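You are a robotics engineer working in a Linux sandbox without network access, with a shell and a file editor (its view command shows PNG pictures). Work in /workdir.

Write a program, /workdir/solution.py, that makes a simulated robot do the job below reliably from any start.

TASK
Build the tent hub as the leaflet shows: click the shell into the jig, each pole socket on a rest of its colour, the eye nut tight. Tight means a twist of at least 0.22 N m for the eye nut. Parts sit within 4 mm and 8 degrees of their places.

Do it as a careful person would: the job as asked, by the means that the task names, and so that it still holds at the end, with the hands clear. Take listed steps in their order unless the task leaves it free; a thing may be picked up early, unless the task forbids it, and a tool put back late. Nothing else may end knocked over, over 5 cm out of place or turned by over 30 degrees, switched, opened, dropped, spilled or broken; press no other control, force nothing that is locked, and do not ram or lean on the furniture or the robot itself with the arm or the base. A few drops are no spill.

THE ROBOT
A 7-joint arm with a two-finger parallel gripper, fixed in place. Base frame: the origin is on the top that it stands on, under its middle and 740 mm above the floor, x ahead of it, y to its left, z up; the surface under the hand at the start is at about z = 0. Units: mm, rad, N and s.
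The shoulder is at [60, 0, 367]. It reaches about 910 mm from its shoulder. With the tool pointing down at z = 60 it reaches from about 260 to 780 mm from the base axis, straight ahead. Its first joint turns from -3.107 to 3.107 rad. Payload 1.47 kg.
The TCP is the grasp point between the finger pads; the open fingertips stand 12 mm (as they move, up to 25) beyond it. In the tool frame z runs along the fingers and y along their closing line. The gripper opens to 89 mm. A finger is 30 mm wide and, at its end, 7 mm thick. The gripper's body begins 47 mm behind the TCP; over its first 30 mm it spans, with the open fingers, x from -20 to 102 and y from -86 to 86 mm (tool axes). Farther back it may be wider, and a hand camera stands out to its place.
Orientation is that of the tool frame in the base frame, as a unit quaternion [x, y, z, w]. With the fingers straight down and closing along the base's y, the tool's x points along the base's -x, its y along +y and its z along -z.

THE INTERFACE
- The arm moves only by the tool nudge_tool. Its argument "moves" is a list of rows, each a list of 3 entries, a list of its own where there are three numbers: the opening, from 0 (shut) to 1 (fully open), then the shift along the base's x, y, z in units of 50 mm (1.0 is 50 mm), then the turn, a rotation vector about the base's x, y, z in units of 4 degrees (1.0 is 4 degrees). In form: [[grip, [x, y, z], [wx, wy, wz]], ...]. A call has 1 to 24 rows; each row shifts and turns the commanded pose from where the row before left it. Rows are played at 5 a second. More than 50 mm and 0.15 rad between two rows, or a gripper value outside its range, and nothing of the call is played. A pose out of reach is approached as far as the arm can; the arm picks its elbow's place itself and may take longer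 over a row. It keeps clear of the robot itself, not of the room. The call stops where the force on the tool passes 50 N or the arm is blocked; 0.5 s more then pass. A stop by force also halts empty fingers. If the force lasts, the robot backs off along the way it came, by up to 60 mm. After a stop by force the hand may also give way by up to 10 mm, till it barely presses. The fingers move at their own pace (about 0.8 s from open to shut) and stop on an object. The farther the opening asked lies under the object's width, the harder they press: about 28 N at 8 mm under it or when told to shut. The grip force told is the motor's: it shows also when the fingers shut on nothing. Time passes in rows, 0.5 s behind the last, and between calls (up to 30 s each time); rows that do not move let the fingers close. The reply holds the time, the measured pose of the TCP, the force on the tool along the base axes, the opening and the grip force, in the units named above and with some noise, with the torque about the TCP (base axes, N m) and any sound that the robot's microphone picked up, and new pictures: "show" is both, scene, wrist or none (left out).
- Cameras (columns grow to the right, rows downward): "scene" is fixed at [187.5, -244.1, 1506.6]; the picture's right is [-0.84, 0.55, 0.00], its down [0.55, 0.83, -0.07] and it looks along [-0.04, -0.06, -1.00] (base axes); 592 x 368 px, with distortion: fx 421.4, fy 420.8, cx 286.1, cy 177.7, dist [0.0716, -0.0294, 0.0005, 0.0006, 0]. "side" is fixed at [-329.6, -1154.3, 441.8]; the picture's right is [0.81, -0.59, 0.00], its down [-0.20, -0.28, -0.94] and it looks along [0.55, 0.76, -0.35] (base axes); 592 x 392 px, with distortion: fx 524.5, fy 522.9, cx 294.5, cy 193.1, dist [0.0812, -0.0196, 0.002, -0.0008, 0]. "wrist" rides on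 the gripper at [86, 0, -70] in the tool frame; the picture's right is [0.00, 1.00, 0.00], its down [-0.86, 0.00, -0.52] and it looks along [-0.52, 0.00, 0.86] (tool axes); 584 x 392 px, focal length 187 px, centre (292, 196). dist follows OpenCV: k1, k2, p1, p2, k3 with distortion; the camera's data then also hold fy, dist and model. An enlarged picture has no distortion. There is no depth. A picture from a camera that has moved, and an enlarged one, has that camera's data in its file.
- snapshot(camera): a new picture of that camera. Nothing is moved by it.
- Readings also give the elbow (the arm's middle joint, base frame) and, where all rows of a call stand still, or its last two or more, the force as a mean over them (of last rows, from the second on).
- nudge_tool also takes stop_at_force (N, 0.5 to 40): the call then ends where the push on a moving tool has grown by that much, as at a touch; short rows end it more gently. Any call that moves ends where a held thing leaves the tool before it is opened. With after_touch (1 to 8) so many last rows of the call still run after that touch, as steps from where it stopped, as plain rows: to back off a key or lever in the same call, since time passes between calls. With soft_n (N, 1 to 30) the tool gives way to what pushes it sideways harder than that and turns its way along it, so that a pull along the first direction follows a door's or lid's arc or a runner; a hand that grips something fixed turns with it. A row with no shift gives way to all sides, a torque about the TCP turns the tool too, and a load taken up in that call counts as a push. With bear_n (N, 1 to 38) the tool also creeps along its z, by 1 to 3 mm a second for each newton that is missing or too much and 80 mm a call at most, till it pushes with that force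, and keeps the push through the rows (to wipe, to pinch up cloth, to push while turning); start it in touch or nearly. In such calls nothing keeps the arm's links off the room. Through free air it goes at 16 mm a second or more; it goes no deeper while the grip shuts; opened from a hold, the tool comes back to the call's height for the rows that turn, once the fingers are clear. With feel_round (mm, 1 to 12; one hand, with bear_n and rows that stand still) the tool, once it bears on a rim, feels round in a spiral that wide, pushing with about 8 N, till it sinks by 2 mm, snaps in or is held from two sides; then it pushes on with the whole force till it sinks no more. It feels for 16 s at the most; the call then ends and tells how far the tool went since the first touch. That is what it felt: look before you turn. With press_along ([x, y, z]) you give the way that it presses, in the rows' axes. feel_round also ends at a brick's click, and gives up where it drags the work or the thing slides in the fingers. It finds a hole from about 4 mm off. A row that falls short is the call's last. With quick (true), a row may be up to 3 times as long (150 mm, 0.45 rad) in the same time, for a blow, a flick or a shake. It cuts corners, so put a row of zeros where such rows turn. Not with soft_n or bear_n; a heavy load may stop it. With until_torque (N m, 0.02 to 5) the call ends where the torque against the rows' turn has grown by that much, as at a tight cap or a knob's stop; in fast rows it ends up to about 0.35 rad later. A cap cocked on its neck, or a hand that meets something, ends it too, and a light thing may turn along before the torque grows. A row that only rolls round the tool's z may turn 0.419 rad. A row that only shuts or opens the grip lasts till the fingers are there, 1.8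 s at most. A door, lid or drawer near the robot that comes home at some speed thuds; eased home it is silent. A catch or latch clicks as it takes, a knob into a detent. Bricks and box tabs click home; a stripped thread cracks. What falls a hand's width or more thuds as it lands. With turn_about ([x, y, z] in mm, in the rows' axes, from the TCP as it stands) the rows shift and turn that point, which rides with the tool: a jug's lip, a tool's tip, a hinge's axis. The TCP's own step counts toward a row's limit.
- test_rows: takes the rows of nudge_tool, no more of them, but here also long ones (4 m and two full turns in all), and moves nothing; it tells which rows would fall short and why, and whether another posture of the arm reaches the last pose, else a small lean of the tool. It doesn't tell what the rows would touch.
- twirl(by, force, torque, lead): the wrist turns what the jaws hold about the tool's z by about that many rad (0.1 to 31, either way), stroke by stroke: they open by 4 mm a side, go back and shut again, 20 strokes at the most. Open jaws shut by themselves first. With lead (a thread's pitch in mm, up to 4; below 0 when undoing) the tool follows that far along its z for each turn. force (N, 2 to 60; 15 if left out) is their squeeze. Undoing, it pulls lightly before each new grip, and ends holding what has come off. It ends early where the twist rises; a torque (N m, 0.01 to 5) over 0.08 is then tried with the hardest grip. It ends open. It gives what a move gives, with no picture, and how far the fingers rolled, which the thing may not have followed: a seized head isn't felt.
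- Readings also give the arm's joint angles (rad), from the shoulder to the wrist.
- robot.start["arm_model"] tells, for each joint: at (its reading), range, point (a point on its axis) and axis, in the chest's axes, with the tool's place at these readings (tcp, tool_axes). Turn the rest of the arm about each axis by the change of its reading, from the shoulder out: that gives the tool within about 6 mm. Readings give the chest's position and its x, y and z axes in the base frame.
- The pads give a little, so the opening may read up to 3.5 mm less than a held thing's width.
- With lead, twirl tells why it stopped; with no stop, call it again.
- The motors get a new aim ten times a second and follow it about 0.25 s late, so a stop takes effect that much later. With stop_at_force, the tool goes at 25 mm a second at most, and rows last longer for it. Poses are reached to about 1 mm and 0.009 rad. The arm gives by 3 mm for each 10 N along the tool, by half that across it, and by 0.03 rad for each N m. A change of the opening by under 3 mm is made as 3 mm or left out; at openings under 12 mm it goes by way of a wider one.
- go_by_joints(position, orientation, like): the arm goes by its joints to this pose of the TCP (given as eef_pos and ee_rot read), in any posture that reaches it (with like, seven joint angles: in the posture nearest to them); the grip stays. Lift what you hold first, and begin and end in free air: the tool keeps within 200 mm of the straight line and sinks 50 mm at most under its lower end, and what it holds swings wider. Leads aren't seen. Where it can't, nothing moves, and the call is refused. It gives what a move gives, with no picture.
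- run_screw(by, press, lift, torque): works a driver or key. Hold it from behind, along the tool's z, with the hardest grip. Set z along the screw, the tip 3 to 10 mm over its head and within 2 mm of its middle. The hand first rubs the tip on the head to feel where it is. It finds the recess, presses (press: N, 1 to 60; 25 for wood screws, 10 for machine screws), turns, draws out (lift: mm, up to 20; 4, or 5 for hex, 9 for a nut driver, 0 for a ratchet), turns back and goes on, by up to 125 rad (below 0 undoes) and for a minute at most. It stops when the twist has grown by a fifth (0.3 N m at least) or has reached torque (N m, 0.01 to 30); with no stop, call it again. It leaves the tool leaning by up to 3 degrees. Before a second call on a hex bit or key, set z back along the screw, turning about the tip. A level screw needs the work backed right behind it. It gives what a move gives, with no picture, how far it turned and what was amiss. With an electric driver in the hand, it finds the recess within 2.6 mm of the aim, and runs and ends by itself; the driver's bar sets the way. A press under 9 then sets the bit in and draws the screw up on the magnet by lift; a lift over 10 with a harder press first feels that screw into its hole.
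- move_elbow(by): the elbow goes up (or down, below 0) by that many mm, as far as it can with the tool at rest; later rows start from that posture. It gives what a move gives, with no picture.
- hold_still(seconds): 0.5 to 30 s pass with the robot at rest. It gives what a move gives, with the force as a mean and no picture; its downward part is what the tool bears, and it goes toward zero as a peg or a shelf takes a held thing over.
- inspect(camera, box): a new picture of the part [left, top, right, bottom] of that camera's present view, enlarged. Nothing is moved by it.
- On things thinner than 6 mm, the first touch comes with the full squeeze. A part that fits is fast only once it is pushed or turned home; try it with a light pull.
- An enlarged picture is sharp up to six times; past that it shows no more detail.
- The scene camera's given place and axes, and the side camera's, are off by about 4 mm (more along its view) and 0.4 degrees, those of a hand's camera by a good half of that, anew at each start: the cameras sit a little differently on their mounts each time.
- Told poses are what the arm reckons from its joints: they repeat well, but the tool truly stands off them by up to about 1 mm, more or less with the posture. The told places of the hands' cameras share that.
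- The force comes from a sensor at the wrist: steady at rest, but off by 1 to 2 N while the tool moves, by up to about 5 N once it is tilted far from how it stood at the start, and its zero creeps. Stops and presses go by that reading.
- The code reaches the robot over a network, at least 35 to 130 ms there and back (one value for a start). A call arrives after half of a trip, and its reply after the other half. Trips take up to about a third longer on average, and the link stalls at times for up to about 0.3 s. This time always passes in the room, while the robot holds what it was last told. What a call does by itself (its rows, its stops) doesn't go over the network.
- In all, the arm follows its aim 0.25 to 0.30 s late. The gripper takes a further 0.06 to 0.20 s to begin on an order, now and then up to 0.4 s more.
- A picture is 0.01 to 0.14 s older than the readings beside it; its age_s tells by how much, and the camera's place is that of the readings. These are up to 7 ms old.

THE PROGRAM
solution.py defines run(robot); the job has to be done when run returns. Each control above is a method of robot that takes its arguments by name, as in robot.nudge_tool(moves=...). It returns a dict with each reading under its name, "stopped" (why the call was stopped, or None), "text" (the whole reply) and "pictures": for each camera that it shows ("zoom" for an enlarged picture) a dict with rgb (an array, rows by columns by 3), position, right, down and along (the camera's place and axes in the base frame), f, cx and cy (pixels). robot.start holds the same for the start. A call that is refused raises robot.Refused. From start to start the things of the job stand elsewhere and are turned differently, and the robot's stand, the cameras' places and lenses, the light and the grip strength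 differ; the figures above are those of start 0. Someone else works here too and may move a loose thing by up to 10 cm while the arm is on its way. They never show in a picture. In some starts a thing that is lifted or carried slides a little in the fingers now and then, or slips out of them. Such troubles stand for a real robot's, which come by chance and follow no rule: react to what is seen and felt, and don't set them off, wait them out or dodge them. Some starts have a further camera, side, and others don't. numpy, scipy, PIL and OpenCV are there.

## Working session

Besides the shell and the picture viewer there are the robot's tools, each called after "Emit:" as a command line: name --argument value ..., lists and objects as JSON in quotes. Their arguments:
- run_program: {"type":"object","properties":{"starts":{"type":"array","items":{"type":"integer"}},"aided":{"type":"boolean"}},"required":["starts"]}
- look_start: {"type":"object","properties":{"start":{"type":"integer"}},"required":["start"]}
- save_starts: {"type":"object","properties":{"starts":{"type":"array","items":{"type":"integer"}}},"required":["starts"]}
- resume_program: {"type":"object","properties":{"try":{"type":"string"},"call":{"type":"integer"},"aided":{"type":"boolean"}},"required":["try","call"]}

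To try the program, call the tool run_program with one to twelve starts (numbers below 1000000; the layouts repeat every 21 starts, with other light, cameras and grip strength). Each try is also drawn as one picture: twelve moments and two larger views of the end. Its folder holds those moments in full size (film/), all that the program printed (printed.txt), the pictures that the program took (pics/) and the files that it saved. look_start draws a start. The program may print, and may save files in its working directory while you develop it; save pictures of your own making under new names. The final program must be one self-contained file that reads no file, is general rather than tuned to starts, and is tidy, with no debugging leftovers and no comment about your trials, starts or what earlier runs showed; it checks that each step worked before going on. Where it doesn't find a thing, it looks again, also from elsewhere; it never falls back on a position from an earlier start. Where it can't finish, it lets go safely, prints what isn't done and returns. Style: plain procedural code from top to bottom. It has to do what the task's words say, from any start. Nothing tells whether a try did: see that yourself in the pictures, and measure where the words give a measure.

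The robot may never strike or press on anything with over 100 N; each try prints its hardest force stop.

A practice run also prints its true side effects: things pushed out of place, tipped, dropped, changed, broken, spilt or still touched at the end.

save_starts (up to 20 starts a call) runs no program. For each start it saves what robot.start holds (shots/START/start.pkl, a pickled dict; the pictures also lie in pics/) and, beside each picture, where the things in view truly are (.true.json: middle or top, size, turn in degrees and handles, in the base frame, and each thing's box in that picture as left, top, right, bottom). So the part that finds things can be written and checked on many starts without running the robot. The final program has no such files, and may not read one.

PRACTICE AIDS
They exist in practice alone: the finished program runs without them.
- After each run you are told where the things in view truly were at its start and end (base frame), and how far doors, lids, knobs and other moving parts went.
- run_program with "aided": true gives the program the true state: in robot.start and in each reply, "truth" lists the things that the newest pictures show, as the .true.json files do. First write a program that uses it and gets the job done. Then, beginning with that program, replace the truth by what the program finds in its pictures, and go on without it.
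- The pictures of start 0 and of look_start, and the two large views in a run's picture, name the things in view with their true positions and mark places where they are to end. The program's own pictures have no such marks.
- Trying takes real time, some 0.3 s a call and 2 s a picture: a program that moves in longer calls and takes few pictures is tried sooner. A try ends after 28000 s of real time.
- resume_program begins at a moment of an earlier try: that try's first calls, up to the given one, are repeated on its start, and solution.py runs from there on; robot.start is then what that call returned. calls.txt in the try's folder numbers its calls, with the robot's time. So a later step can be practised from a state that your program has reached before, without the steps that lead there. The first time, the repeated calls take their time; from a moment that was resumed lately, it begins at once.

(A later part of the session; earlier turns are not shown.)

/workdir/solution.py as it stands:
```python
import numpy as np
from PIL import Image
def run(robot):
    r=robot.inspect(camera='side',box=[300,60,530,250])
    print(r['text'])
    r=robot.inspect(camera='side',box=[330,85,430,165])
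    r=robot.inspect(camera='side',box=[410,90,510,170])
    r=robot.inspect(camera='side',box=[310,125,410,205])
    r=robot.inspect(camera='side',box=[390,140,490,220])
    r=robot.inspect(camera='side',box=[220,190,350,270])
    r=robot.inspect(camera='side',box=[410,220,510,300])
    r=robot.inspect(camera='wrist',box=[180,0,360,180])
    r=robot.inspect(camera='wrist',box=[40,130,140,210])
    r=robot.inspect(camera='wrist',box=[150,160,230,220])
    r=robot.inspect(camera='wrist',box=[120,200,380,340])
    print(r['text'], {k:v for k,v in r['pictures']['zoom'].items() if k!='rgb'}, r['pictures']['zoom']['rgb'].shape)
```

View /workdir/pics/a.png

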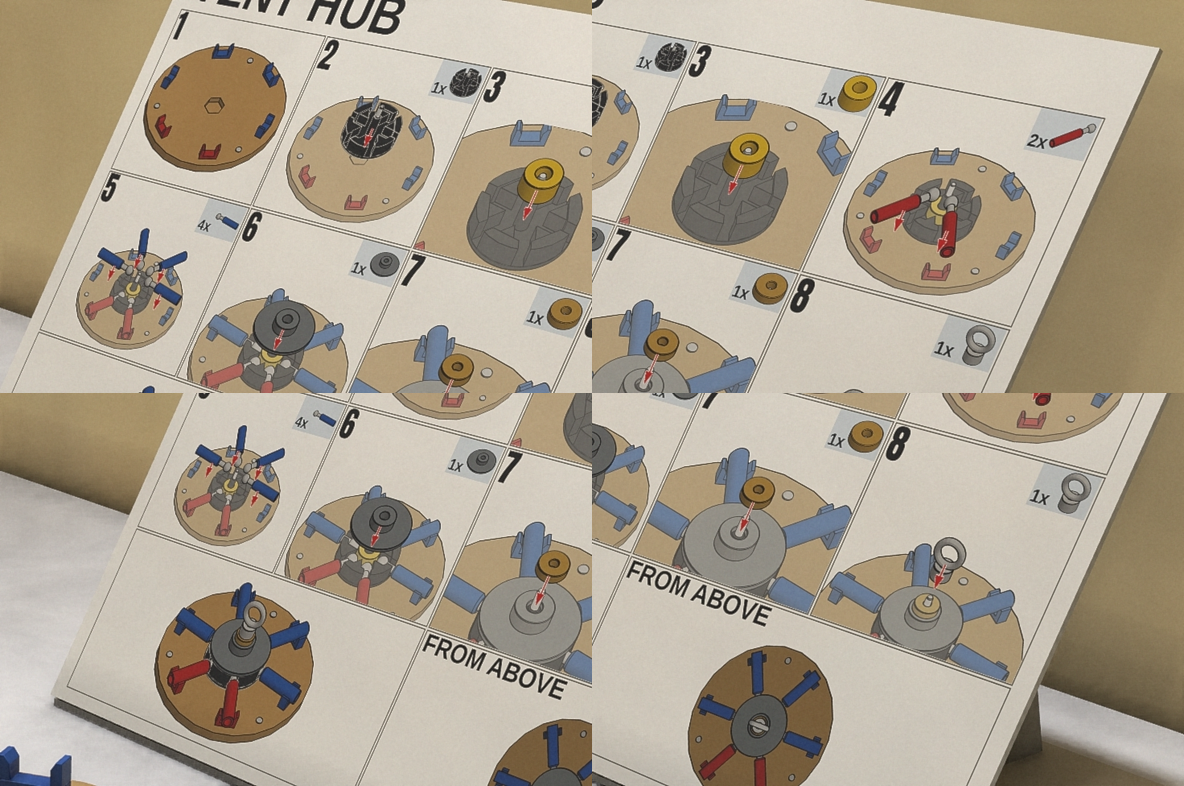

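View /workdir/pics/b.png

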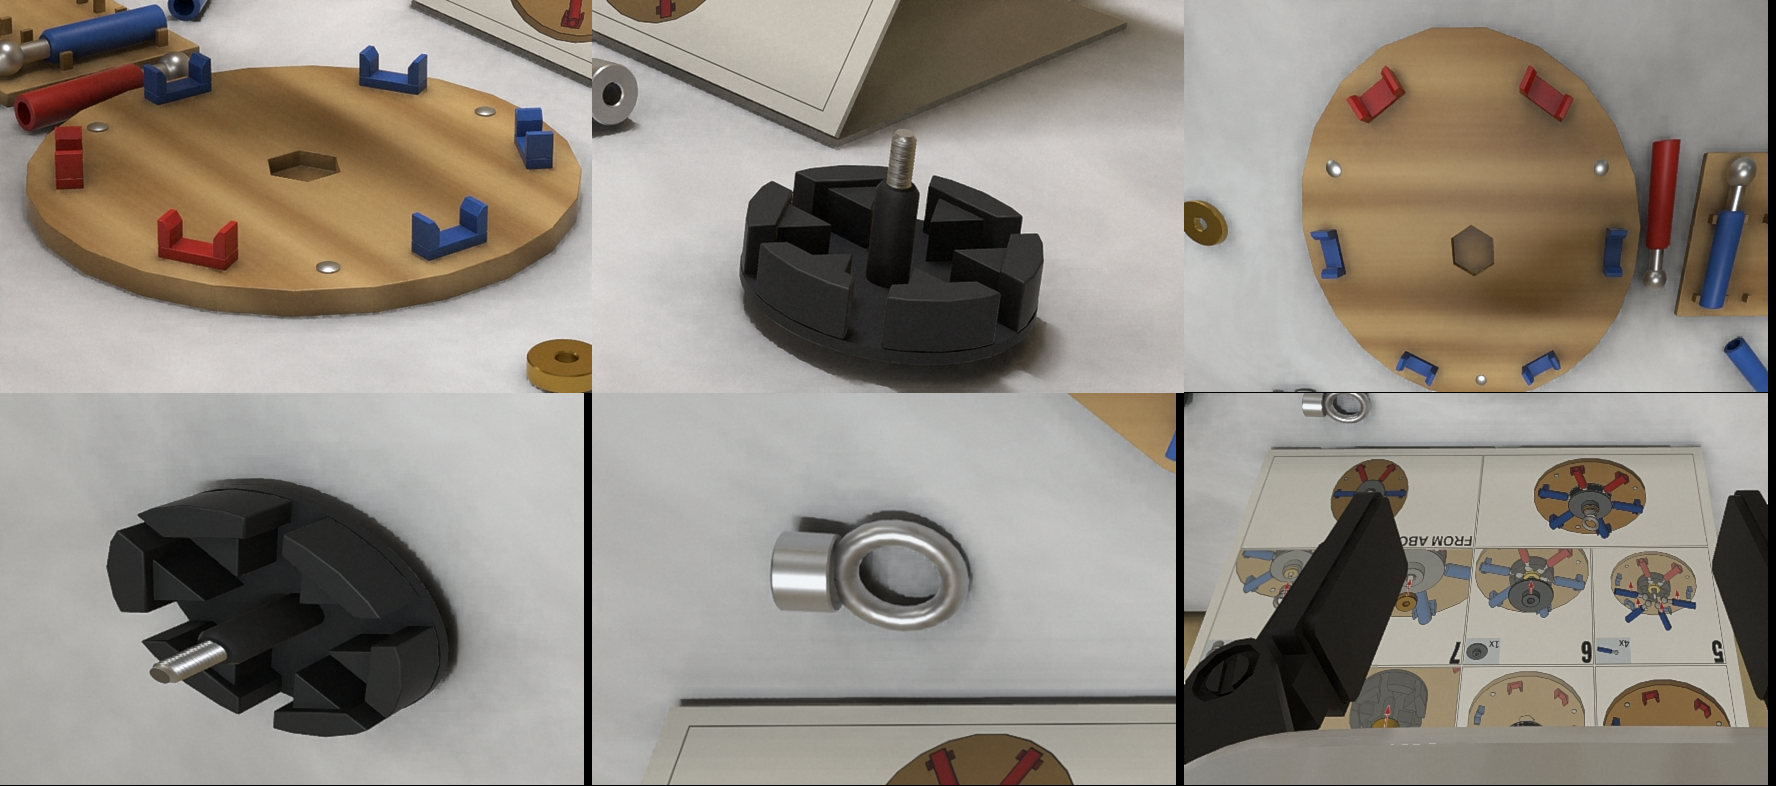

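```bash
cd /workdir; cat > /tmp/t.py <<'E'
import json,glob,pickle,numpy as np
for s in range(20):
    seen={}
    for cam in ['scene','wrist','side']:
        try: d=json.load(open(f'shots/{s}/pics/000_{cam}.true.json'))
        except: continue
        for t in d['things']: seen[(t['name'],tuple(t['centre']))]=t
    st=pickle.load(open(f'shots/{s}/start.pkl','rb'))
    print('---',s,st['eef_pos'],st['ee_rot'],list(st['pictures']), st['pictures']['scene']['position'], st['pictures']['wrist']['f'])
    out=[]
    for k in sorted(seen):
        t=seen[k]
        c=t['centre']
        out.append(f"{''.join(w[0] for w in t['name'].split()[:-1])+t['name'].split()[-1][:4]}({c[0]:.0f},{c[1]:.0f},{c[2]:.0f};y{t['yaw']:.0f}"+(f" t{t['tilt']}" if t['tilt'] else '')+")")
    print(' '.join(out))
E
python3 /tmp/t.py
```

```text
--- 0 [280.6, -316.4, 267.4] [0.001, 1.0, -0.001, 0.0] ['scene', 'wrist', 'side'] [ 187.5 -244.1 1506.6] 187.0
bpsock(231,-165,17;y0) bpsock(259,32,17;y87) bpsock(350,-100,9;y-135) bpsock(386,33,9;y-139) bring(105,-546,9;y166) enut(375,-520,9;y168 t104) hcove(-9,-582,9;y92) hshel(342,-694,33;y28) leaf(522,-396,133;y-90) rpsock(28,-227,9;y-94) rpsock(221,-213,9;y-176) srest(235,-65,9;y-90) twash(221,-549,4;y94)
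--- 1 [434.2, 176.2, 327.6] [0.0, 1.0, 0.0, 0.0] ['scene', 'wrist', 'side'] [ 429.  -438.7 1144.6] 187.0
bpsock(130,288,9;y5) bpsock(267,-65,9;y170 t45) bpsock(288,154,17;y-135) bpsock(316,-130,9;y90) bring(621,-496,9;y-28) enut(672,-342,9;y-102 t104) hcove(697,-178,9;y-77) hshel(376,-263,33;y-16) leaf(699,105,133;y-44) rpsock(238,160,17;y45) rpsock(468,85,9;y23) srest(283,120,9;y-45) twash(836,-228,4;y-169)
--- 2 [403.7, 277.9, 344.7] [-0.001, 1.0, 0.001, 0.0] ['scene', 'wrist', 'side'] [ 323.5 -353.9 1145. ] 187.0
bpsock(198,-21,9;y-20) bpsock(302,289,9;y-5) bpsock(363,212,9;y-109) bpsock(410,120,9;y-23) bring(603,-438,9;y49) enut(544,-310,9;y-150 t104) hcove(798,-301,9;y48) hshel(638,-182,33;y-37) leaf(680,135,133;y-53) rpsock(64,253,9;y-108) rpsock(294,-196,9;y-57) srest(247,156,9;y-45) twash(449,-253,4;y-180)
--- 3 [441.7, -282.4, 320.5] [0.0, 1.0, 0.0, 0.0] ['scene', 'wrist', 'side'] [ 468.2  211.6 1103.4] 187.0
bpsock(74,308,9;y-132) bpsock(248,159,17;y-35) bpsock(276,274,9;y149) bpsock(412,200,9;y-98) bring(685,-381,9;y-70) enut(344,-224,9;y154 t104) hcove(739,-268,9;y34) hshel(558,-148,33;y108) rpsock(242,-132,9;y97) rpsock(385,341,9;y-112) twash(489,-279,4;y26)
--- 4 [344.6, 134.0, 271.8] [0.001, 1.0, -0.001, -0.001] ['scene', 'wrist', 'side'] [ 606.7  105.  1120.9] 187.0
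bpsock(484,-422,9;y-111) bpsock(572,-583,9;y152) bpsock(666,-199,9;y70) bpsock(733,-250,9;y-130) bring(456,136,9;y1) enut(351,-154,9;y122 t104) hcove(225,-102,9;y21) hshel(397,24,33;y-128) rpsock(571,-327,9;y-117 t158) rpsock(580,-491,9;y-23) twash(557,-59,4;y-97)
--- 5 [422.0, -246.4, 244.8] [0.0, 1.0, 0.0, 0.0] ['scene', 'wrist', 'side'] [  98.2 -245.1 1549.5] 187.0
bpsock(395,121,17;y-128) bpsock(417,-162,9;y81) bpsock(532,73,9;y-126) bpsock(644,53,9;y-23) bring(11,-530,9;y-178) enut(180,-438,9;y-74 t104) hcove(-142,-423,9;y-13) hshel(10,-252,33;y-83) leaf(490,-354,133;y-131) rpsock(173,-4,9;y21) rpsock(338,71,17;y-34) srest(375,118,9;y-124) twash(290,-330,4;y69)
--- 6 [424.7, -2.1, 328.6] [-0.001, 1.0, 0.0, 0.0] ['scene', 'wrist', 'side'] [ 289.5 -328.8 1200.4] 187.0
bpsock(167,258,9;y18) bpsock(246,-198,9;y-160) bpsock(359,173,9;y145) bpsock(482,48,9;y-46) bring(340,-245,9;y107) enut(439,-356,9;y11 t104) hcove(741,-476,9;y-134) hshel(683,-229,33;y-106) leaf(780,-3,133;y-46) rpsock(238,89,17;y45) rpsock(322,4,17;y45) srest(283,50,9;y-45) twash(667,-414,4;y58)
--- 7 [226.6, -475.4, 348.8] [0.0, 1.0, 0.0, 0.0] ['scene', 'wrist', 'side'] [ 348.2 -450.9 1172.5] 187.0
bpsock(45,-228,9;y-68) bpsock(199,229,9;y37) bpsock(357,1,9;y-118) bpsock(373,-113,9;y136) bring(231,-599,9;y-99) enut(106,-577,9;y-72 t104) hcove(168,-731,9;y117) hshel(288,-439,33;y-176) rpsock(231,95,17;y0) rpsock(256,17,17;y86) twash(371,-571,4;y-5)
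--- 8 [444.8, 127.4, 315.1] [0.0, 1.0, 0.0, 0.0] ['scene', 'wrist', 'side'] [ 320.3 -543.7 1115.9] 187.0
bpsock(301,96,17;y45) bpsock(346,-169,9;y160) bpsock(418,137,9;y-90) bpsock(525,71,9;y-22) bring(688,-466,9;y-32) enut(668,-338,9;y-116 t104) hcove(849,-247,9;y-80) hshel(691,-197,33;y58) leaf(706,121,133;y-40) rpsock(273,125,17;y45) rpsock(360,236,9;y-3) srest(318,85,9;y-45) twash(453,-424,4;y56)
--- 9 [373.5, 98.3, 265.3] [0.0, 1.0, 0.0, 0.0] ['scene', 'wrist', 'side'] [ 450.5 -433.2 1102.8] 187.0
bpsock(301,96,17;y45) bpsock(314,-102,9;y178) bpsock(423,-23,9;y-123 t158) bpsock(502,105,9;y38) bring(804,-174,9;y3) enut(726,-86,9;y26 t104) hcove(724,-312,9;y144) hshel(559,-441,33;y85) leaf(762,101,133;y-44) rpsock(402,140,9;y-15) rpsock(403,272,9;y-134) srest(318,85,9;y-45) twash(456,-280,4;y48)
--- 10 [462.7, 16.9, 338.8] [-0.001, 1.0, 0.0, 0.0] ['scene', 'wrist', 'side'] [ 521.9 -521.  1019.8] 187.0
bpsock(166,114,17;y60) bpsock(235,73,17;y60) bpsock(395,170,9;y121) bpsock(484,82,9;y-102) bring(558,-279,9;y-129) enut(840,-194,9;y-129 t104) hcove(708,-389,9;y164) hshel(730,-162,33;y-50) leaf(689,132,133;y-42) rpsock(200,94,17;y60) rpsock(348,-228,9;y27) srest(254,67,9;y-30) twash(424,-291,4;y148)
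--- 11 [492.0, 80.6, 308.9] [0.0, 1.0, 0.0, -0.001] ['scene', 'wrist', 'side'] [ 531.2 -189.  1453.9] 187.0
bpsock(259,139,17;y45) bpsock(279,-161,9;y-127) bpsock(283,-18,9;y-111) bpsock(314,301,9;y-60) bring(766,-94,9;y-110) enut(373,-230,9;y64 t104) hcove(432,-377,9;y47) hshel(662,-216,33;y-76) leaf(684,186,133;y-46) rpsock(108,318,9;y-159) rpsock(524,131,9;y-22) srest(247,156,9;y-45) twash(539,-280,4;y170)
--- 12 [268.3, -400.6, 296.6] [0.0, 1.0, 0.0, 0.0] ['scene', 'wrist', 'side'] [ 446.2 -651.5 1490.4] 187.0
bpsock(209,321,9;y-127) bpsock(237,-15,17;y-81) bpsock(289,-258,9;y-5) bpsock(303,-110,9;y92) bring(806,-368,9;y27) enut(510,-449,9;y-143 t104) hcove(462,-339,9;y98) hshel(640,-267,33;y43) rpsock(301,224,9;y152) rpsock(413,122,9;y150) twash(724,-310,4;y60)
--- 13 [459.4, -57.8, 348.3] [0.0, 1.0, 0.0, 0.0] ['scene', 'wrist', 'side'] [ 611.1  189.4 1119.3] 187.0
bpsock(-21,344,9;y34) bpsock(108,421,9;y-10) bpsock(220,250,17;y-174) bpsock(403,92,9;y139) bring(780,203,9;y167) enut(578,375,10;y-149 t101) hcove(741,311,9;y-46) hshel(662,148,33;y60) rpsock(258,305,17;y7) rpsock(429,127,9;y-3 t158) twash(603,395,4;y39)
--- 14 [450.3, -122.1, 323.9] [-0.001, 1.0, 0.0, 0.0] ['scene', 'wrist', 'side'] [ 572.9  -18.6 1148.1] 187.0
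bpsock(103,261,13;y-56 t6) bpsock(289,357,9;y118) bpsock(325,231,9;y106) bpsock(367,130,9;y60) bring(724,-282,9;y-167) enut(853,-186,9;y-155 t104) hcove(565,-374,9;y-142) hshel(366,-267,33;y-106) leaf(681,60,133;y-38) rpsock(213,72,17;y40) rpsock(246,-51,9;y55) twash(630,-234,4;y-97)
--- 15 [82.2, -449.1, 353.0] [0.0, 1.0, 0.0, 0.0] ['scene', 'wrist', 'side'] [ -19.3 -616.8 1141.6] 187.0
bpsock(252,25,17;y26) bpsock(385,-143,9;y-25) bpsock(440,-47,9;y59) bpsock(467,93,9;y102) bring(465,-538,9;y19) enut(413,-702,9;y-103 t104) hcove(99,-630,9;y-147) hshel(393,-405,33;y-94) rpsock(81,-222,9;y-78) rpsock(422,233,9;y12) twash(396,-499,4;y134)
--- 16 [373.9, 132.0, 247.2] [0.0, 1.0, 0.001, 0.001] ['scene', 'wrist', 'side'] [ 385.3 -434.1 1020.6] 187.0
bpsock(261,-71,9;y115) bpsock(330,68,17;y45) bpsock(386,11,17;y45) bpsock(482,90,9;y-117) bring(626,-297,9;y-95) enut(657,-367,9;y146 t104) hcove(798,-218,9;y37) hshel(433,-321,33;y-69) leaf(710,123,133;y-50) rpsock(336,-226,9;y-107) rpsock(409,170,9;y-127) srest(318,85,9;y-45) twash(754,-413,4;y44)
--- 17 [322.7, -193.3, 252.1] [0.0, 1.0, 0.0, 0.0] ['scene', 'wrist', 'side'] [ 383. -348. 1139.] 187.0
bpsock(185,254,9;y75) bpsock(379,-89,9;y59) bpsock(380,17,17;y64) bpsock(482,95,9;y10) bring(773,-347,9;y-124) enut(387,-234,9;y153 t104) hcove(824,-237,9;y19) hshel(678,-284,33;y46) rpsock(236,87,17;y64) rpsock(303,17,17;y-89) srest(292,64,9;y-26) twash(389,-333,4;y31)
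--- 18 [274.2, 277.0, 302.5] [0.0, 1.0, 0.0, 0.0] ['scene', 'wrist', 'side'] [ 226.6   56.2 1124.4] 187.0
bpsock(41,427,9;y143) bpsock(160,402,9;y-127) bpsock(167,244,9;y-74 t90) bpsock(207,56,9;y-25) bring(381,453,9;y-174) enut(680,221,9;y-83 t104) hcove(716,363,9;y84) hshel(518,402,33;y-130) leaf(289,595,133;y1) rpsock(-46,278,17;y88) rpsock(74,275,17;y88) srest(14,281,9;y-2) twash(553,245,4;y-54)
--- 19 [473.5, 246.2, 263.1] [0.0, 1.0, 0.0, -0.001] ['scene', 'wrist', 'side'] [ 403.2 -456.9 1123.3] 187.0
bpsock(181,-7,9;y132 t31) bpsock(261,235,9;y114) bpsock(302,318,9;y-3) bpsock(373,137,9;y-37) bring(279,-208,9;y-148) enut(384,-351,9;y-9 t104) hcove(632,-341,9;y179) hshel(525,-197,33;y105) leaf(636,124,133;y-46) rpsock(186,-71,9;y-80) rpsock(524,20,9;y100) srest(177,156,9;y-45) twash(369,-253,4;y-2)
```

```bash
cd /workdir; cat > /tmp/t.py <<'E'
import json,glob,pickle,numpy as np
for s in range(20):
    st=pickle.load(open(f'shots/{s}/start.pkl','rb'))
    w=st['pictures']['wrist']
    from scipy.spatial.transform import Rotation as R
    Rt=R.from_quat(st['ee_rot']).as_matrix()
    print(s,st['chest position'],np.round(st['chest axes'][0],2),st['arm_model']['point'][0],st['joint angles'],np.round(Rt.T@(w['position']-st['eef_pos']),1),np.round(Rt.T@w['along'],3),w['rgb'].shape, w['cx'],w['cy'], 'dist' in w)
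E
python3 /tmp/t.py; python3 -c "
from PIL import Image
for cam in ['side']:
    ims=[Image.open(f'shots/{i}/pics/000_{cam}.png') for i in [1,3,4,5,10,12,13,18,19]]
    W=max(i.width for i in ims);H=max(i.height for i in ims)
    o=Image.new('RGB',(W*3,H*3))
    for k,i in enumerate(ims): o.paste(i,((k%3)*W,(k//3)*H))
    o.save(f'pics/m_{cam}.png')
"; pip list 2>/dev/null
```

```text
0 [-0.1, -0.1, 366.9] [ 1. -0.  0.] [60.0, 0.0, 0.0] [-1.04, -0.204, 0.077, 2.44, 0.019, 0.906, 2.166] [ 86.5  -0.4 -70. ] [-0.517  0.002  0.856] (392, 584, 3) 292.0 196.0 False
1 [-0.1, -0.2, 367.2] [1. 0. 0.] [60.0, 0.0, 0.0] [1.239, -0.255, -0.745, 2.234, -0.194, 1.105, -2.543] [ 85.8  -1.1 -69.8] [-0.517  0.002  0.856] (392, 584, 3) 292.0 196.0 False
2 [-0.0, 0.1, 367.0] [1. 0. 0.] [60.0, 0.0, 0.0] [0.585, -0.103, 0.091, 2.103, 0.01, 1.14, -2.471] [ 85.6   1.3 -69.5] [-0.517 -0.     0.856] (392, 584, 3) 292.0 196.0 False
3 [-0.1, -0.0, 367.0] [1. 0. 0.] [60.0, 0.0, 0.0] [-0.552, 0.024, -0.086, 2.032, 0.002, 1.086, 2.505] [ 84.7  -0.5 -69.7] [-0.516 -0.002  0.857] (392, 584, 3) 292.0 196.0 False
4 [-0.1, 0.2, 367.1] [ 1. -0.  0.] [60.0, 0.0, 0.0] [1.011, -0.546, -0.546, 2.642, -0.325, 1.005, -2.428] [ 86.6   0.6 -69.5] [-0.518  0.001  0.855] (392, 584, 3) 292.0 196.0 False
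5 [-0.1, 0.1, 367.0] [1. 0. 0.] [60.0, 0.0, 0.0] [-0.579, 0.003, -0.019, 2.288, 0.0, 0.85, 2.545] [ 86.5  -0.4 -70.2] [-0.517 -0.002  0.856] (392, 584, 3) 292.0 196.0 False
6 [0.0, -0.0, 367.0] [1. 0. 0.] [60.0, 0.0, 0.0] [1.311, -0.855, -1.04, 2.335, -0.724, 1.393, -2.517] [ 86.5  -0.7 -69.9] [-0.518 -0.001  0.855] (392, 584, 3) 292.0 196.0 False
7 [-0.0, 0.2, 367.1] [1. 0. 0.] [60.0, 0.0, 0.0] [-1.183, 0.099, -0.052, 1.859, 0.005, 1.183, 1.904] [ 86.8   0.3 -69.8] [-0.518  0.001  0.856] (392, 584, 3) 292.0 196.0 False
8 [0.1, 0.0, 367.0] [1. 0. 0.] [60.0, 0.0, 0.0] [1.642, -0.576, -1.155, 2.257, -0.564, 1.203, -2.361] [ 84.5   0.3 -69.7] [-0.516 -0.     0.857] (392, 584, 3) 292.0 196.0 False
9 [-0.0, 0.0, 366.9] [1. 0. 0.] [60.0, 0.0, 0.0] [1.187, -0.602, -0.838, 2.597, -0.511, 1.037, -2.417] [ 85.    1.2 -70. ] [-0.516 -0.002  0.856] (392, 584, 3) 292.0 196.0 False
10 [-0.0, -0.2, 367.0] [1. 0. 0.] [60.0, 0.0, 0.0] [1.557, 1.082, -2.004, 2.162, 0.932, 1.616, 2.41] [ 85.4   1.  -70.1] [-0.517 -0.     0.856] (392, 584, 3) 292.0 196.0 False
11 [-0.2, -0.0, 366.9] [1. 0. 0.] [60.0, 0.0, 0.0] [1.778, -0.696, -1.349, 2.135, -0.714, 1.278, -2.403] [ 84.9  -0.7 -69.3] [-0.518 -0.001  0.855] (392, 584, 3) 292.0 196.0 False
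12 [-0.3, 0.0, 367.0] [1. 0. 0.] [60.0, 0.0, 0.0] [-1.096, -0.026, 0.005, 2.162, 0.0, 1.005, 2.049] [ 86.7  -1.  -69.6] [-0.517 -0.001  0.856] (392, 584, 3) 292.0 196.0 False
13 [-0.1, -0.2, 366.9] [ 1. -0.  0.] [60.0, 0.0, 0.0] [-1.676, -0.908, 1.14, 2.159, 0.801, 1.501, 2.325] [ 86.3  -1.1 -69.7] [-0.518  0.001  0.855] (392, 584, 3) 292.0 196.0 False
14 [0.1, -0.1, 367.0] [1. 0. 0.] [60.0, 0.0, 0.0] [-1.009, -0.251, 0.66, 2.257, 0.173, 1.091, 2.697] [ 86.3  -0.5 -69.7] [-0.517 -0.     0.856] (392, 584, 3) 292.0 196.0 False
15 [0.0, -0.1, 366.9] [1. 0. 0.] [60.0, 0.0, 0.0] [-1.564, -0.082, 0.042, 2.056, 0.003, 1.168, 1.618] [ 86.3   0.2 -69.8] [-0.518  0.     0.856] (392, 584, 3) 292.0 196.0 False
16 [-0.1, -0.1, 367.1] [1. 0. 0.] [60.0, 0.0, 0.0] [1.204, -0.461, -0.794, 2.601, -0.41, 0.916, -2.417] [ 84.1  -0.3 -69.9] [-0.517 -0.001  0.856] (392, 584, 3) 292.0 196.0 False
17 [0.2, 0.1, 367.0] [1. 0. 0.] [60.0, 0.0, 0.0] [-0.871, -0.401, 0.234, 2.653, 0.119, 0.883, 2.412] [ 86.7   1.  -69.4] [-0.518  0.002  0.856] (392, 584, 3) 292.0 196.0 False
18 [-0.2, 0.0, 367.1] [ 1. -0.  0.] [60.0, 0.0, 0.0] [0.773, -0.38, 0.129, 2.487, 0.056, 1.033, -2.276] [ 84.4  -0.4 -69.9] [-0.518 -0.001  0.856] (392, 584, 3) 292.0 196.0 False
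19 [0.1, 0.1, 367.0] [1. 0. 0.] [60.0, 0.0, 0.0] [0.138, 0.12, 0.41, 2.1, -0.059, 0.934, -2.56] [ 84.9   0.7 -69.6] [-0.519  0.     0.855] (392, 584, 3) 292.0 196.0 False
```

View /workdir/pics/m_side.png

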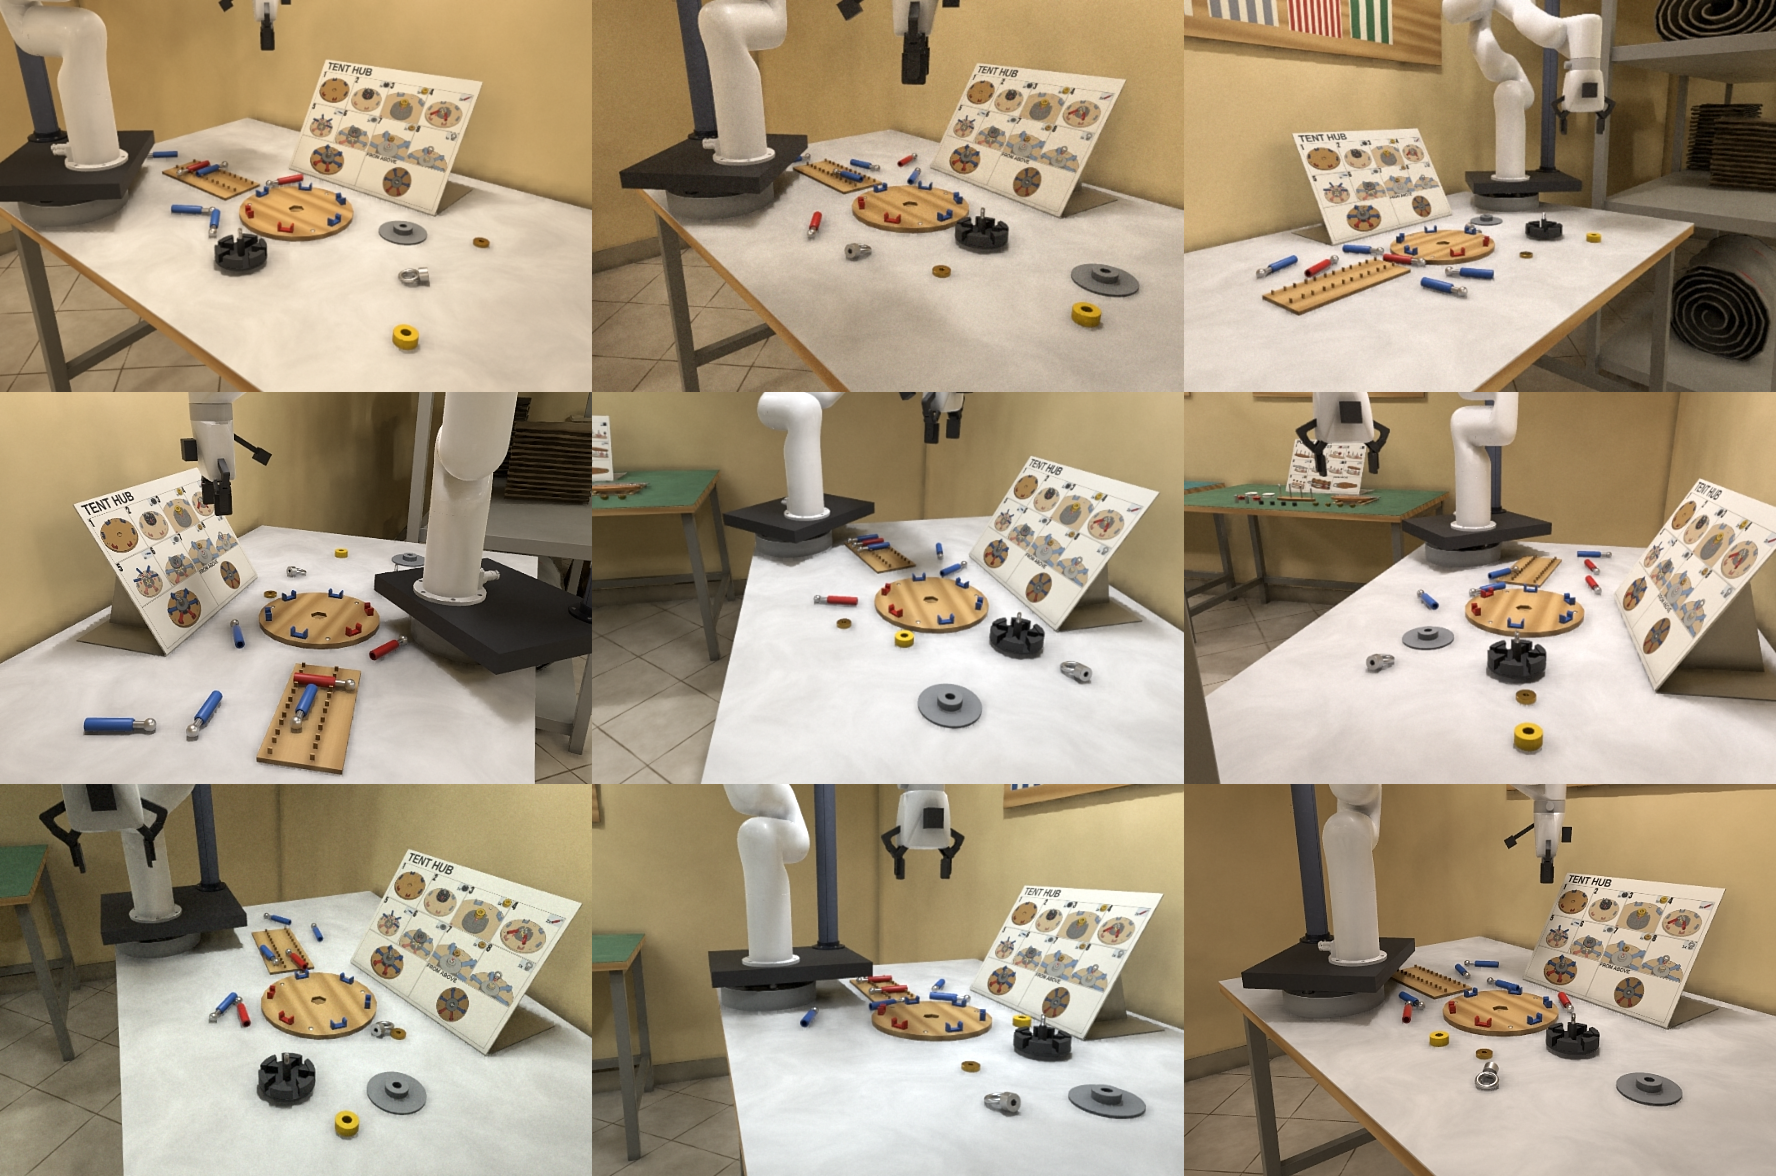

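```bash
mkdir -p /workdir/dev; cd /workdir; cat > dev/base0.py <<'E'
import numpy as np, pickle, time
from scipy.spatial.transform import Rotation as Rot
class S: pass
def down(yaw, tilt=0.0):
    c,s=np.cos(yaw),np.sin(yaw)
    R=np.array([[c,s,0],[s,-c,0],[0,0,-1.]])
    return R@Rot.from_rotvec([0,tilt,0]).as_matrix()
def upd(r):
    if 'eef_pos' in r:
        S.p=np.array(r['eef_pos']); S.R=Rot.from_quat(r['ee_rot']).as_matrix(); S.q=np.array(r['joint angles']); S.r=r
    return r
def go(robot,p,R=None,grip=None,step=45,astep=0.14,**kw):
    if grip is not None: S.g=grip
    R=S.R if R is None else R
    d=np.array(p,float)-S.p; w=Rot.from_matrix(R@S.R.T).as_rotvec()
    n=max(1,int(np.ceil(max(np.linalg.norm(d)/step,np.linalg.norm(w)/astep))))
    rows=[[S.g,list(d/n/50),list(np.degrees(w/n)/4)]]*n
    for i in range(0,n,24):
        r=upd(robot.nudge_tool(moves=rows[i:i+24],**kw))
        if r['stopped']: print('STOP',r['stopped']); break
    return r
def joints(robot,p,R,like=None):
    kw={} if like is None else dict(like=list(like))
    return upd(robot.go_by_joints(position=list(map(float,p)),orientation=list(Rot.from_matrix(R).as_quat()),**kw))
def cam_now():
    pos=S.p+S.R@np.array([86,0,-70.]); 
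    return dict(position=pos,right=S.R@np.array([0,1,0.]),down=S.R@np.array([-.856,0,-.517]),along=S.R@np.array([-.517,0,.856]),f=187.,cx=292.,cy=196.)
def proj(c,P):
    d=np.asarray(P,float)-c['position']; z=d@c['along']
    return np.stack([c['cx']+c['f']*(d@c['right'])/z,c['cy']+c['f']*(d@c['down'])/z],-1)
def zoom(robot,P,half,cam='wrist'):
    c=cam_now() if cam=='wrist' else robot.start['pictures'][cam]
    u,v=proj(c,P); z=(np.asarray(P,float)-c['position'])@c['along']; h=half*c['f']/z
    b=[max(0,u-h*1.49),max(0,v-h),min(584,u+h*1.49),min(392,v+h)]
    return robot.inspect(camera=cam,box=[int(round(x)) for x in b])
def init(robot):
    upd(robot.start); S.g=1.0
def show(tag=''):
    print(tag,'p',S.p,'yaw %.1f'%np.degrees(np.arctan2(S.R[1,0],S.R[0,0])),'zax',np.round(S.R[:,2],3),'q',S.q,'F',S.r['contact_force'],'w',S.r['gripper_width'],'t',S.r['time_s'])
E
cat > dev/e1.py <<'E'
def run(robot):
    init(robot)
    print(robot.start['truth'] if False else '')
    r=joints(robot,[230,-380,220],down(-1.1),like=[-1.1,0,0,2,0,1,0]); print(r['text']); show()
    r=go(robot,[230,-380,150],down(-1.1)); print(r['text']); show()
    r=go(robot,[230,-380,150],down(-1.1)); show()
    C=np.array([228,-371,10.])
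    for yaw in [-1.1,0.47,2.04-0.3,0.47,-1.1,-2.67]:
        ex=np.array([np.cos(yaw),np.sin(yaw),0])
        go(robot,C+[0,0,130]+ex*0,down(yaw)); show('jig')
        zoom(robot,C,135)
    for nm,P,half in [('shell',[342,-694,25],60),('ring',[105,-546,9],25),('washer',[221,-549,4],25),('cover',[-9,-582,9],55),('sock',[28,-227,9],45)]:
        P=np.array(P,float); yaw=np.arctan2(P[1],P[0]-60)
        ex=np.array([np.cos(yaw),np.sin(yaw),0])
        go(robot,[S.p[0],S.p[1],160])
        if nm=='sock': 
            go(robot,P+[0,0,150],down(yaw)); zoom(robot,P,half); continue
        go(robot,P+[0,0,130]-ex*86,down(yaw)); show(nm); zoom(robot,P,half)
        go(robot,P+[0,0,80],down(yaw)); show(nm); zoom(robot,P,half); zoom(robot,P,half,'side')
    go(robot,[100,-500,120],down(-0.63)); zoom(robot,S.p+[0,0,60],110,'side')
    go(robot,[100,-500,120],down(-0.63),grip=0.3); go(robot,S.p); zoom(robot,S.p+[0,0,60],110,'side'); show()
    go(robot,[100,-500,120],down(-2.2)); zoom(robot,S.p+[0,0,60],110,'side'); zoom(robot,S.p+[0,0,20],50,'side'); show()
    go(robot,[100,-500,120],down(-2.2),grip=1);go(robot,S.p);  zoom(robot,S.p+[0,0,60],110,'side'); show()
    zoom(robot,[40,0,100],200,'side')
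E
cat dev/base0.py dev/e1.py > solution.py
cat > dev/mont.py <<'E'
import sys,glob
from PIL import Image, ImageDraw
def mont(fs,cols,out,scale=1.0,label=True):
    ims=[Image.open(f).convert('RGB') for f in fs]
    if scale!=1: ims=[i.resize((int(i.width*scale),int(i.height*scale)),Image.LANCZOS) for i in ims]
    W=max(i.width for i in ims);H=max(i.height for i in ims)
    o=Image.new('RGB',(W*cols,H*((len(ims)+cols-1)//cols)))
    for k,i in enumerate(ims):
        if label: ImageDraw.Draw(i).text((3,3),fs[k].split('/')[-1][:-4] if 'runs' not in fs[k] else fs[k].split('/')[-3][-9:]+' '+fs[k].split('/')[-1][:-4],fill=(255,0,255))
        o.paste(i,((k%cols)*W,(k//cols)*H))
    o.save(out)
if __name__=='__main__':
    run,cols,scale=sys.argv[1],int(sys.argv[2]),float(sys.argv[3])
    d=sorted(glob.glob(f'/workdir/runs/{run}*'))[0]
    fs=[]
    for a in sys.argv[4:]:
        lo,hi=(a.split('-')+[a])[:2]
        for n in range(int(lo),int(hi)+1): fs+=sorted(glob.glob(f'{d}/pics/{n:03d}_*.png'))
    mont(fs,cols,'/workdir/pics/a.png',scale)
E
```

```text
(no output)
```

Emit:
run_program --starts '[0]'

```text
start 0: the program ran to its end; ended at 53 s after 54 calls; force stops 0; side effects: none; picture: runs/003_start0/film.png
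truly, at the start (base frame, mm): buffer ring middle [105.0, -546.0, 9.0], turned 166.0 degrees; blue pole socket middle [350.0, -100.0, 9.0], turned -135.0 degrees; blue pole socket middle [231.0, -165.0, 17.0], turned 0.0 degrees; blue pole socket middle [386.0, 33.0, 9.0], turned -139.0 degrees; blue pole socket middle [259.0, 32.0, 17.0], turned 87.0 degrees; red pole socket middle [28.0, -227.0, 9.0], turned -94.0 degrees; red pole socket middle [221.0, -213.0, 9.0], turned -176.0 degrees; hub cover middle [-9.0, -582.0, 9.0], turned 92.0 degrees; thick washer middle [221.0, -549.0, 4.0], turned 94.0 degrees; hub shell middle [342.0, -694.0, 33.0], turned 28.0 degrees; eye nut middle [375.0, -520.0, 9.0], turned 168.0 degrees; leaflet middle [522.0, -396.0, 133.0], turned -90.0 degrees; socket rest middle [235.0, -65.0, 9.0], turned -90.0 degrees
truly, at the end (base frame, mm): buffer ring middle [105.0, -546.0, 9.0], turned 166.0 degrees; blue pole socket middle [350.0, -100.0, 9.0], turned -135.0 degrees; blue pole socket middle [231.0, -165.0, 17.0], turned 0.0 degrees; blue pole socket middle [386.0, 33.0, 9.0], turned -139.0 degrees; blue pole socket middle [259.0, 32.0, 17.0], turned 87.0 degrees; red pole socket middle [28.0, -227.0, 9.0], turned -94.0 degrees; red pole socket middle [221.0, -213.0, 9.0], turned -176.0 degrees; hub cover middle [-9.0, -582.0, 9.0], turned 92.0 degrees; thick washer middle [221.0, -549.0, 4.0], turned 94.0 degrees; hub shell middle [342.0, -694.0, 33.0], turned 28.0 degrees; eye nut middle [375.0, -520.0, 9.0], turned 168.0 degrees; leaflet middle [522.0, -396.0, 133.0], turned -90.0 degrees
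75  0.068  0.511 -0.098] F [0.1, -0.3, 0.1] w 88.9 t 5.9
jig p [ 228.6 -370.1  139.9] yaw 26.9 zax [ 0.004 -0.001 -1.   ] q [-1.11   0.154 -0.033  2.484  0.017  0.503 -1.628] F [-0.3, -0.1, 0.0] w 88.9 t 9.0
jig p [ 227.5 -371.2  139.5] yaw 99.7 zax [-0.003 -0.003 -1.   ] q [-1.225  0.157  0.077  2.48  -0.033  0.506 -2.861] F [0.1, 0.1, -0.2] w 88.9 t 11.7
jig p [ 227.9 -371.2  140.2] yaw 27.0 zax [-0.001  0.004 -1.   ] q [-1.072  0.157 -0.072  2.475  0.023  0.515 -1.634] F [0.1, 0.0, 0.0] w 88.9 t 14.4
jig p [ 228.1 -370.8  140.5] yaw -62.9 zax [-0.004  0.    -1.   ] q [-0.953  0.157 -0.185  2.478  0.051  0.513 -0.08 ] F [0.2, 0.3, -0.3] w 88.9 t 17.5
jig p [ 228.6 -371.3  140.3] yaw -153.0 zax [-0.004 -0.001 -1.   ] q [-0.747  0.168 -0.384  2.477  0.12   0.511  1.438] F [0.1, -0.3, 0.1] w 88.9 t 20.5
shell p [ 310.3 -614.7  155.2] yaw -67.8 zax [-0.005  0.003 -1.   ] q [-1.136  0.866 -0.072  1.262  0.059  1.021 -0.028] F [0.5, -0.1, -0.2] w 88.9 t 24.2
shell p [ 332.8 -671.9  117.9] yaw -68.1 zax [ 0.002 -0.001 -1.   ] q [-1.175  1.375 -0.051  0.44   0.052  1.323 -0.009] F [0.1, 0.0, 0.2] w 88.9 t 25.7
ring p [  98.6 -460.4  137.7] yaw -85.2 zax [ 0.01   0.005 -1.   ] q [-1.316  0.305 -0.169  2.271  0.108  0.576 -0.082] F [0.1, 0.1, 0.0] w 88.9 t 29.3
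ring p [ 105.  -546.5   88.5] yaw -85.2 zax [-0.006  0.005 -1.   ] q [-1.377  0.634 -0.115  1.904  0.108  0.616 -0.072] F [-0.2, 0.1, -0.1] w 88.9 t 30.6
washer p [ 197.6 -466.3  133.8] yaw -73.9 zax [ 0.001 -0.006 -1.   ] q [-1.204  0.368 -0.079  2.185  0.049  0.585 -0.03 ] F [-0.1, -0.2, -0.1] w 88.9 t 33.3
washer p [ 221.1 -550.2   84.5] yaw -73.6 zax [-0.003  0.002 -1.   ] q [-1.248  0.702 -0.042  1.791  0.04   0.654 -0.026] F [0.2, 0.2, 0.2] w 88.9 t 34.6
cover p [   1.5 -496.4  138.1] yaw -96.6 zax [ 0.002  0.004 -1.   ] q [-1.459  0.405 -0.232  2.121  0.155  0.637 -0.112] F [-0.3, -0.3, 0.2] w 88.9 t 37.7
cover p [  -9.5 -582.5   90. ] yaw -96.6 zax [-0.001  0.004 -1.   ] q [-1.538  0.735 -0.173  1.723  0.176  0.705 -0.115] F [-0.5, -0.5, 0.4] w 88.9 t 39.0
 p [  99.9 -499.8  119.5] yaw -36.1 zax [ 0.002 -0.007 -1.   ] q [-1.363  0.44  -0.127  2.126  0.099  0.574 -0.932] F [-0.1, -0.3, 0.2] w 26.2 t 47.0
 p [  99.7 -499.8  120.5] yaw -126.4 zax [ 0.003 -0.005 -1.   ] q [-1.054  0.482 -0.438  2.114  0.356  0.611  0.463] F [0.0, -0.3, 0.2] w 26.2 t 50.1
 p [ 100.1 -499.7  119.8] yaw -125.7 zax [ 0.001  0.007 -1.   ] q [-1.054  0.487 -0.438  2.103  0.347  0.625  0.459] F [-0.2, -0.2, 0.0] w 88.9 t 52.4
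```

```bash
cd /workdir; head -40 runs/003_start0/printed.txt; ls runs/003_start0/pics | grep png | tr '\n' ' '; python3 dev/mont.py 003 3 1 1-12
```

```text
time_s: 3.3
eef_pos: [230.0, -380.1, 219.6]
ee_rot: [0.853, -0.522, -0.001, -0.001]
contact_force: [0.0, 0.0, 0.0]
torque: [0.01, 0.0, 0.0]
gripper_width: 88.9
grasp_force: 0.1
joint angles: [-0.969, -0.014, -0.18, 2.391, -0.003, 0.768, -0.051]
elbow: [79.0, -44.9, 660.9]
chest position: [-0.1, -0.1, 366.9]
chest axes: [[1.0, 0.0, 0.0], [0.0, 1.0, 0.0], [0.0, 0.0, 1.0]]
 p [ 230.  -380.1  219.6] yaw -62.9 zax [-0.001  0.003 -1.   ] q [-0.969 -0.014 -0.18   2.391 -0.003  0.768 -0.051] F [0.0, 0.0, 0.0] w 88.9 t 3.3
time_s: 4.3
eef_pos: [230.2, -379.2, 150.4]
ee_rot: [0.853, -0.523, 0.0, 0.001]
contact_force: [0.5, 0.0, -0.4]
torque: [0.01, 0.06, 0.01]
gripper_width: 88.9
grasp_force: 0.0
joint angles: [-0.963, 0.152, -0.182, 2.445, 0.049, 0.55, -0.084]
elbow: [106.9, -83.1, 649.0]
joints allow a turn about the tool's z of: [3.84, -2.967]
chest position: [-0.1, -0.1, 366.9]
chest axes: [[1.0, 0.0, 0.0], [0.0, 1.0, 0.0], [0.0, 0.0, 1.0]]
 p [ 230.2 -379.2  150.4] yaw -63.0 zax [-0.001 -0.002 -1.   ] q [-0.963  0.152 -0.182  2.445  0.049  0.55  -0.084] F [0.5, 0.0, -0.4] w 88.9 t 4.3
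 p [ 229.5 -380.2  150.4] yaw -63.0 zax [-0.001 -0.002 -1.   ] q [-0.963  0.152 -0.183  2.445  0.049  0.546 -0.086] F [0.3, -0.3, 0.0] w 88.9 t 5.1
jig p [ 228.5 -371.7  139.9] yaw -62.9 zax [ 0.004  0.002 -1.   ] q [-0.963  0.159 -0.176  2.475  0.068  0.511 -0.098] F [0.1, -0.3, 0.1] w 88.9 t 5.9
jig p [ 228.6 -370.1  139.9] yaw 26.9 zax [ 0.004 -0.001 -1.   ] q [-1.11   0.154 -0.033  2.484  0.017  0.503 -1.628] F [-0.3, -0.1, 0.0] w 88.9 t 9.0
jig p [ 227.5 -371.2  139.5] yaw 99.7 zax [-0.003 -0.003 -1.   ] q [-1.225  0.157  0.077  2.48  -0.033  0.506 -2.861] F [0.1, 0.1, -0.2] w 88.9 t 11.7
jig p [ 227.9 -371.2  140.2] yaw 27.0 zax [-0.001  0.004 -1.   ] q [-1.072  0.157 -0.072  2.475  0.023  0.515 -1.634] F [0.1, 0.0, 0.0] w 88.9 t 14.4
jig p [ 228.1 -370.8  140.5] yaw -62.9 zax [-0.004  0.    -1.   ] q [-0.953  0.157 -0.185  2.478  0.051  0.513 -0.08 ] F [0.2, 0.3, -0.3] w 88.9 t 17.5
jig p [ 228.6 -371.3  140.3] yaw -153.0 zax [-0.004 -0.001 -1.   ] q [-0.747  0.168 -0.384  2.477  0.12   0.511  1.438] F [0.1, -0.3, 0.1] w 88.9 t 20.5
shell p [ 310.3 -614.7  155.2] yaw -67.8 zax [-0.005  0.003 -1.   ] q [-1.136  0.866 -0.072  1.262  0.059  1.021 -0.028] F [0.5, -0.1, -0.2] w 88.9 t 24.2
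shell p [ 332.8 -671.9  117.9] yaw -68.1 zax [ 0.002 -0.001 -1.   ] q [-1.175  1.375 -0.051  0.44   0.052  1.323 -0.009] F [0.1, 0.0, 0.2] w 88.9 t 25.7
ring p [  98.6 -460.4  137.7] yaw -85.2 zax [ 0.01   0.005 -1.   ] q [-1.316  0.305 -0.169  2.271  0.108  0.576 -0.082] F [0.1, 0.1, 0.0] w 88.9 t 29.3
ring p [ 105.  -546.5   88.5] yaw -85.2 zax [-0.006  0.005 -1.   ] q [-1.377  0.634 -0.115  1.904  0.108  0.616 -0.072] F [-0.2, 0.1, -0.1] w 88.9 t 30.6
washer p [ 197.6 -466.3  133.8] yaw -73.9 zax [ 0.001 -0.006 -1.   ] q [-1.204  0.368 -0.079  2.185  0.049  0.585 -0.03 ] F [-0.1, -0.2, -0.1] w 88.9 t 33.3
washer p [ 221.1 -550.2   84.5] yaw -73.6 zax [-0.003  0.002 -1.   ] q [-1.248  0.702 -0.042  1.791  0.04   0.654 -0.026] F [0.2, 0.2, 0.2] w 88.9 t 34.6
cover p [   1.5 -496.4  138.1] yaw -96.6 zax [ 0.002  0.004 -1.   ] q [-1.459  0.405 -0.232  2.121  0.155  0.637 -0.112] F [-0.3, -0.3, 0.2] w 88.9 t 37.7
000_scene.png 000_side.png 000_wrist.png 006_zoom.png 008_zoom.png 011_zoom.png 013_zoom.png 016_zoom.png 018_zoom.png 022_zoom.png 024_zoom.png 025_zoom.png 029_zoom.png 031_zoom.png 032_zoom.png 035_zoom.png 038_zoom.png 039_zoom.png 042_zoom.png 044_zoom.png 045_zoom.png 049_zoom.png 051_zoom.png 055_zoom.png 057_zoom.png 058_zoom.png 062_zoom.png 063_zoom.png 
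```

View /workdir/pics/a.png

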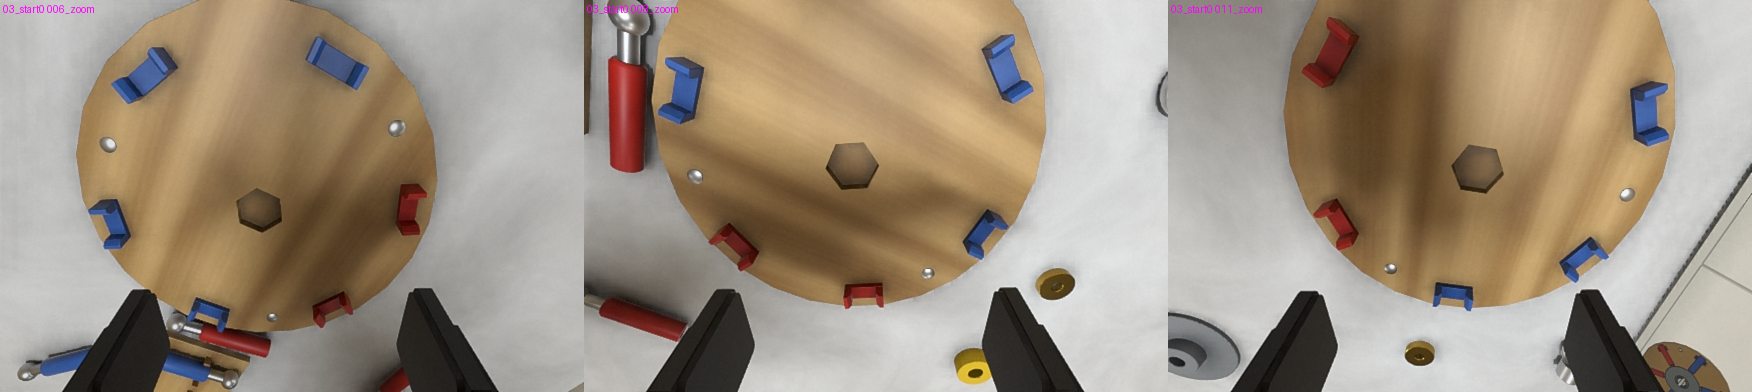

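```bash
cd /workdir; python3 dev/mont.py 003 3 1 22-45; cp pics/a.png pics/b.png;  python3 dev/mont.py 003 3 1 49-63
```

```text
(no output)
```

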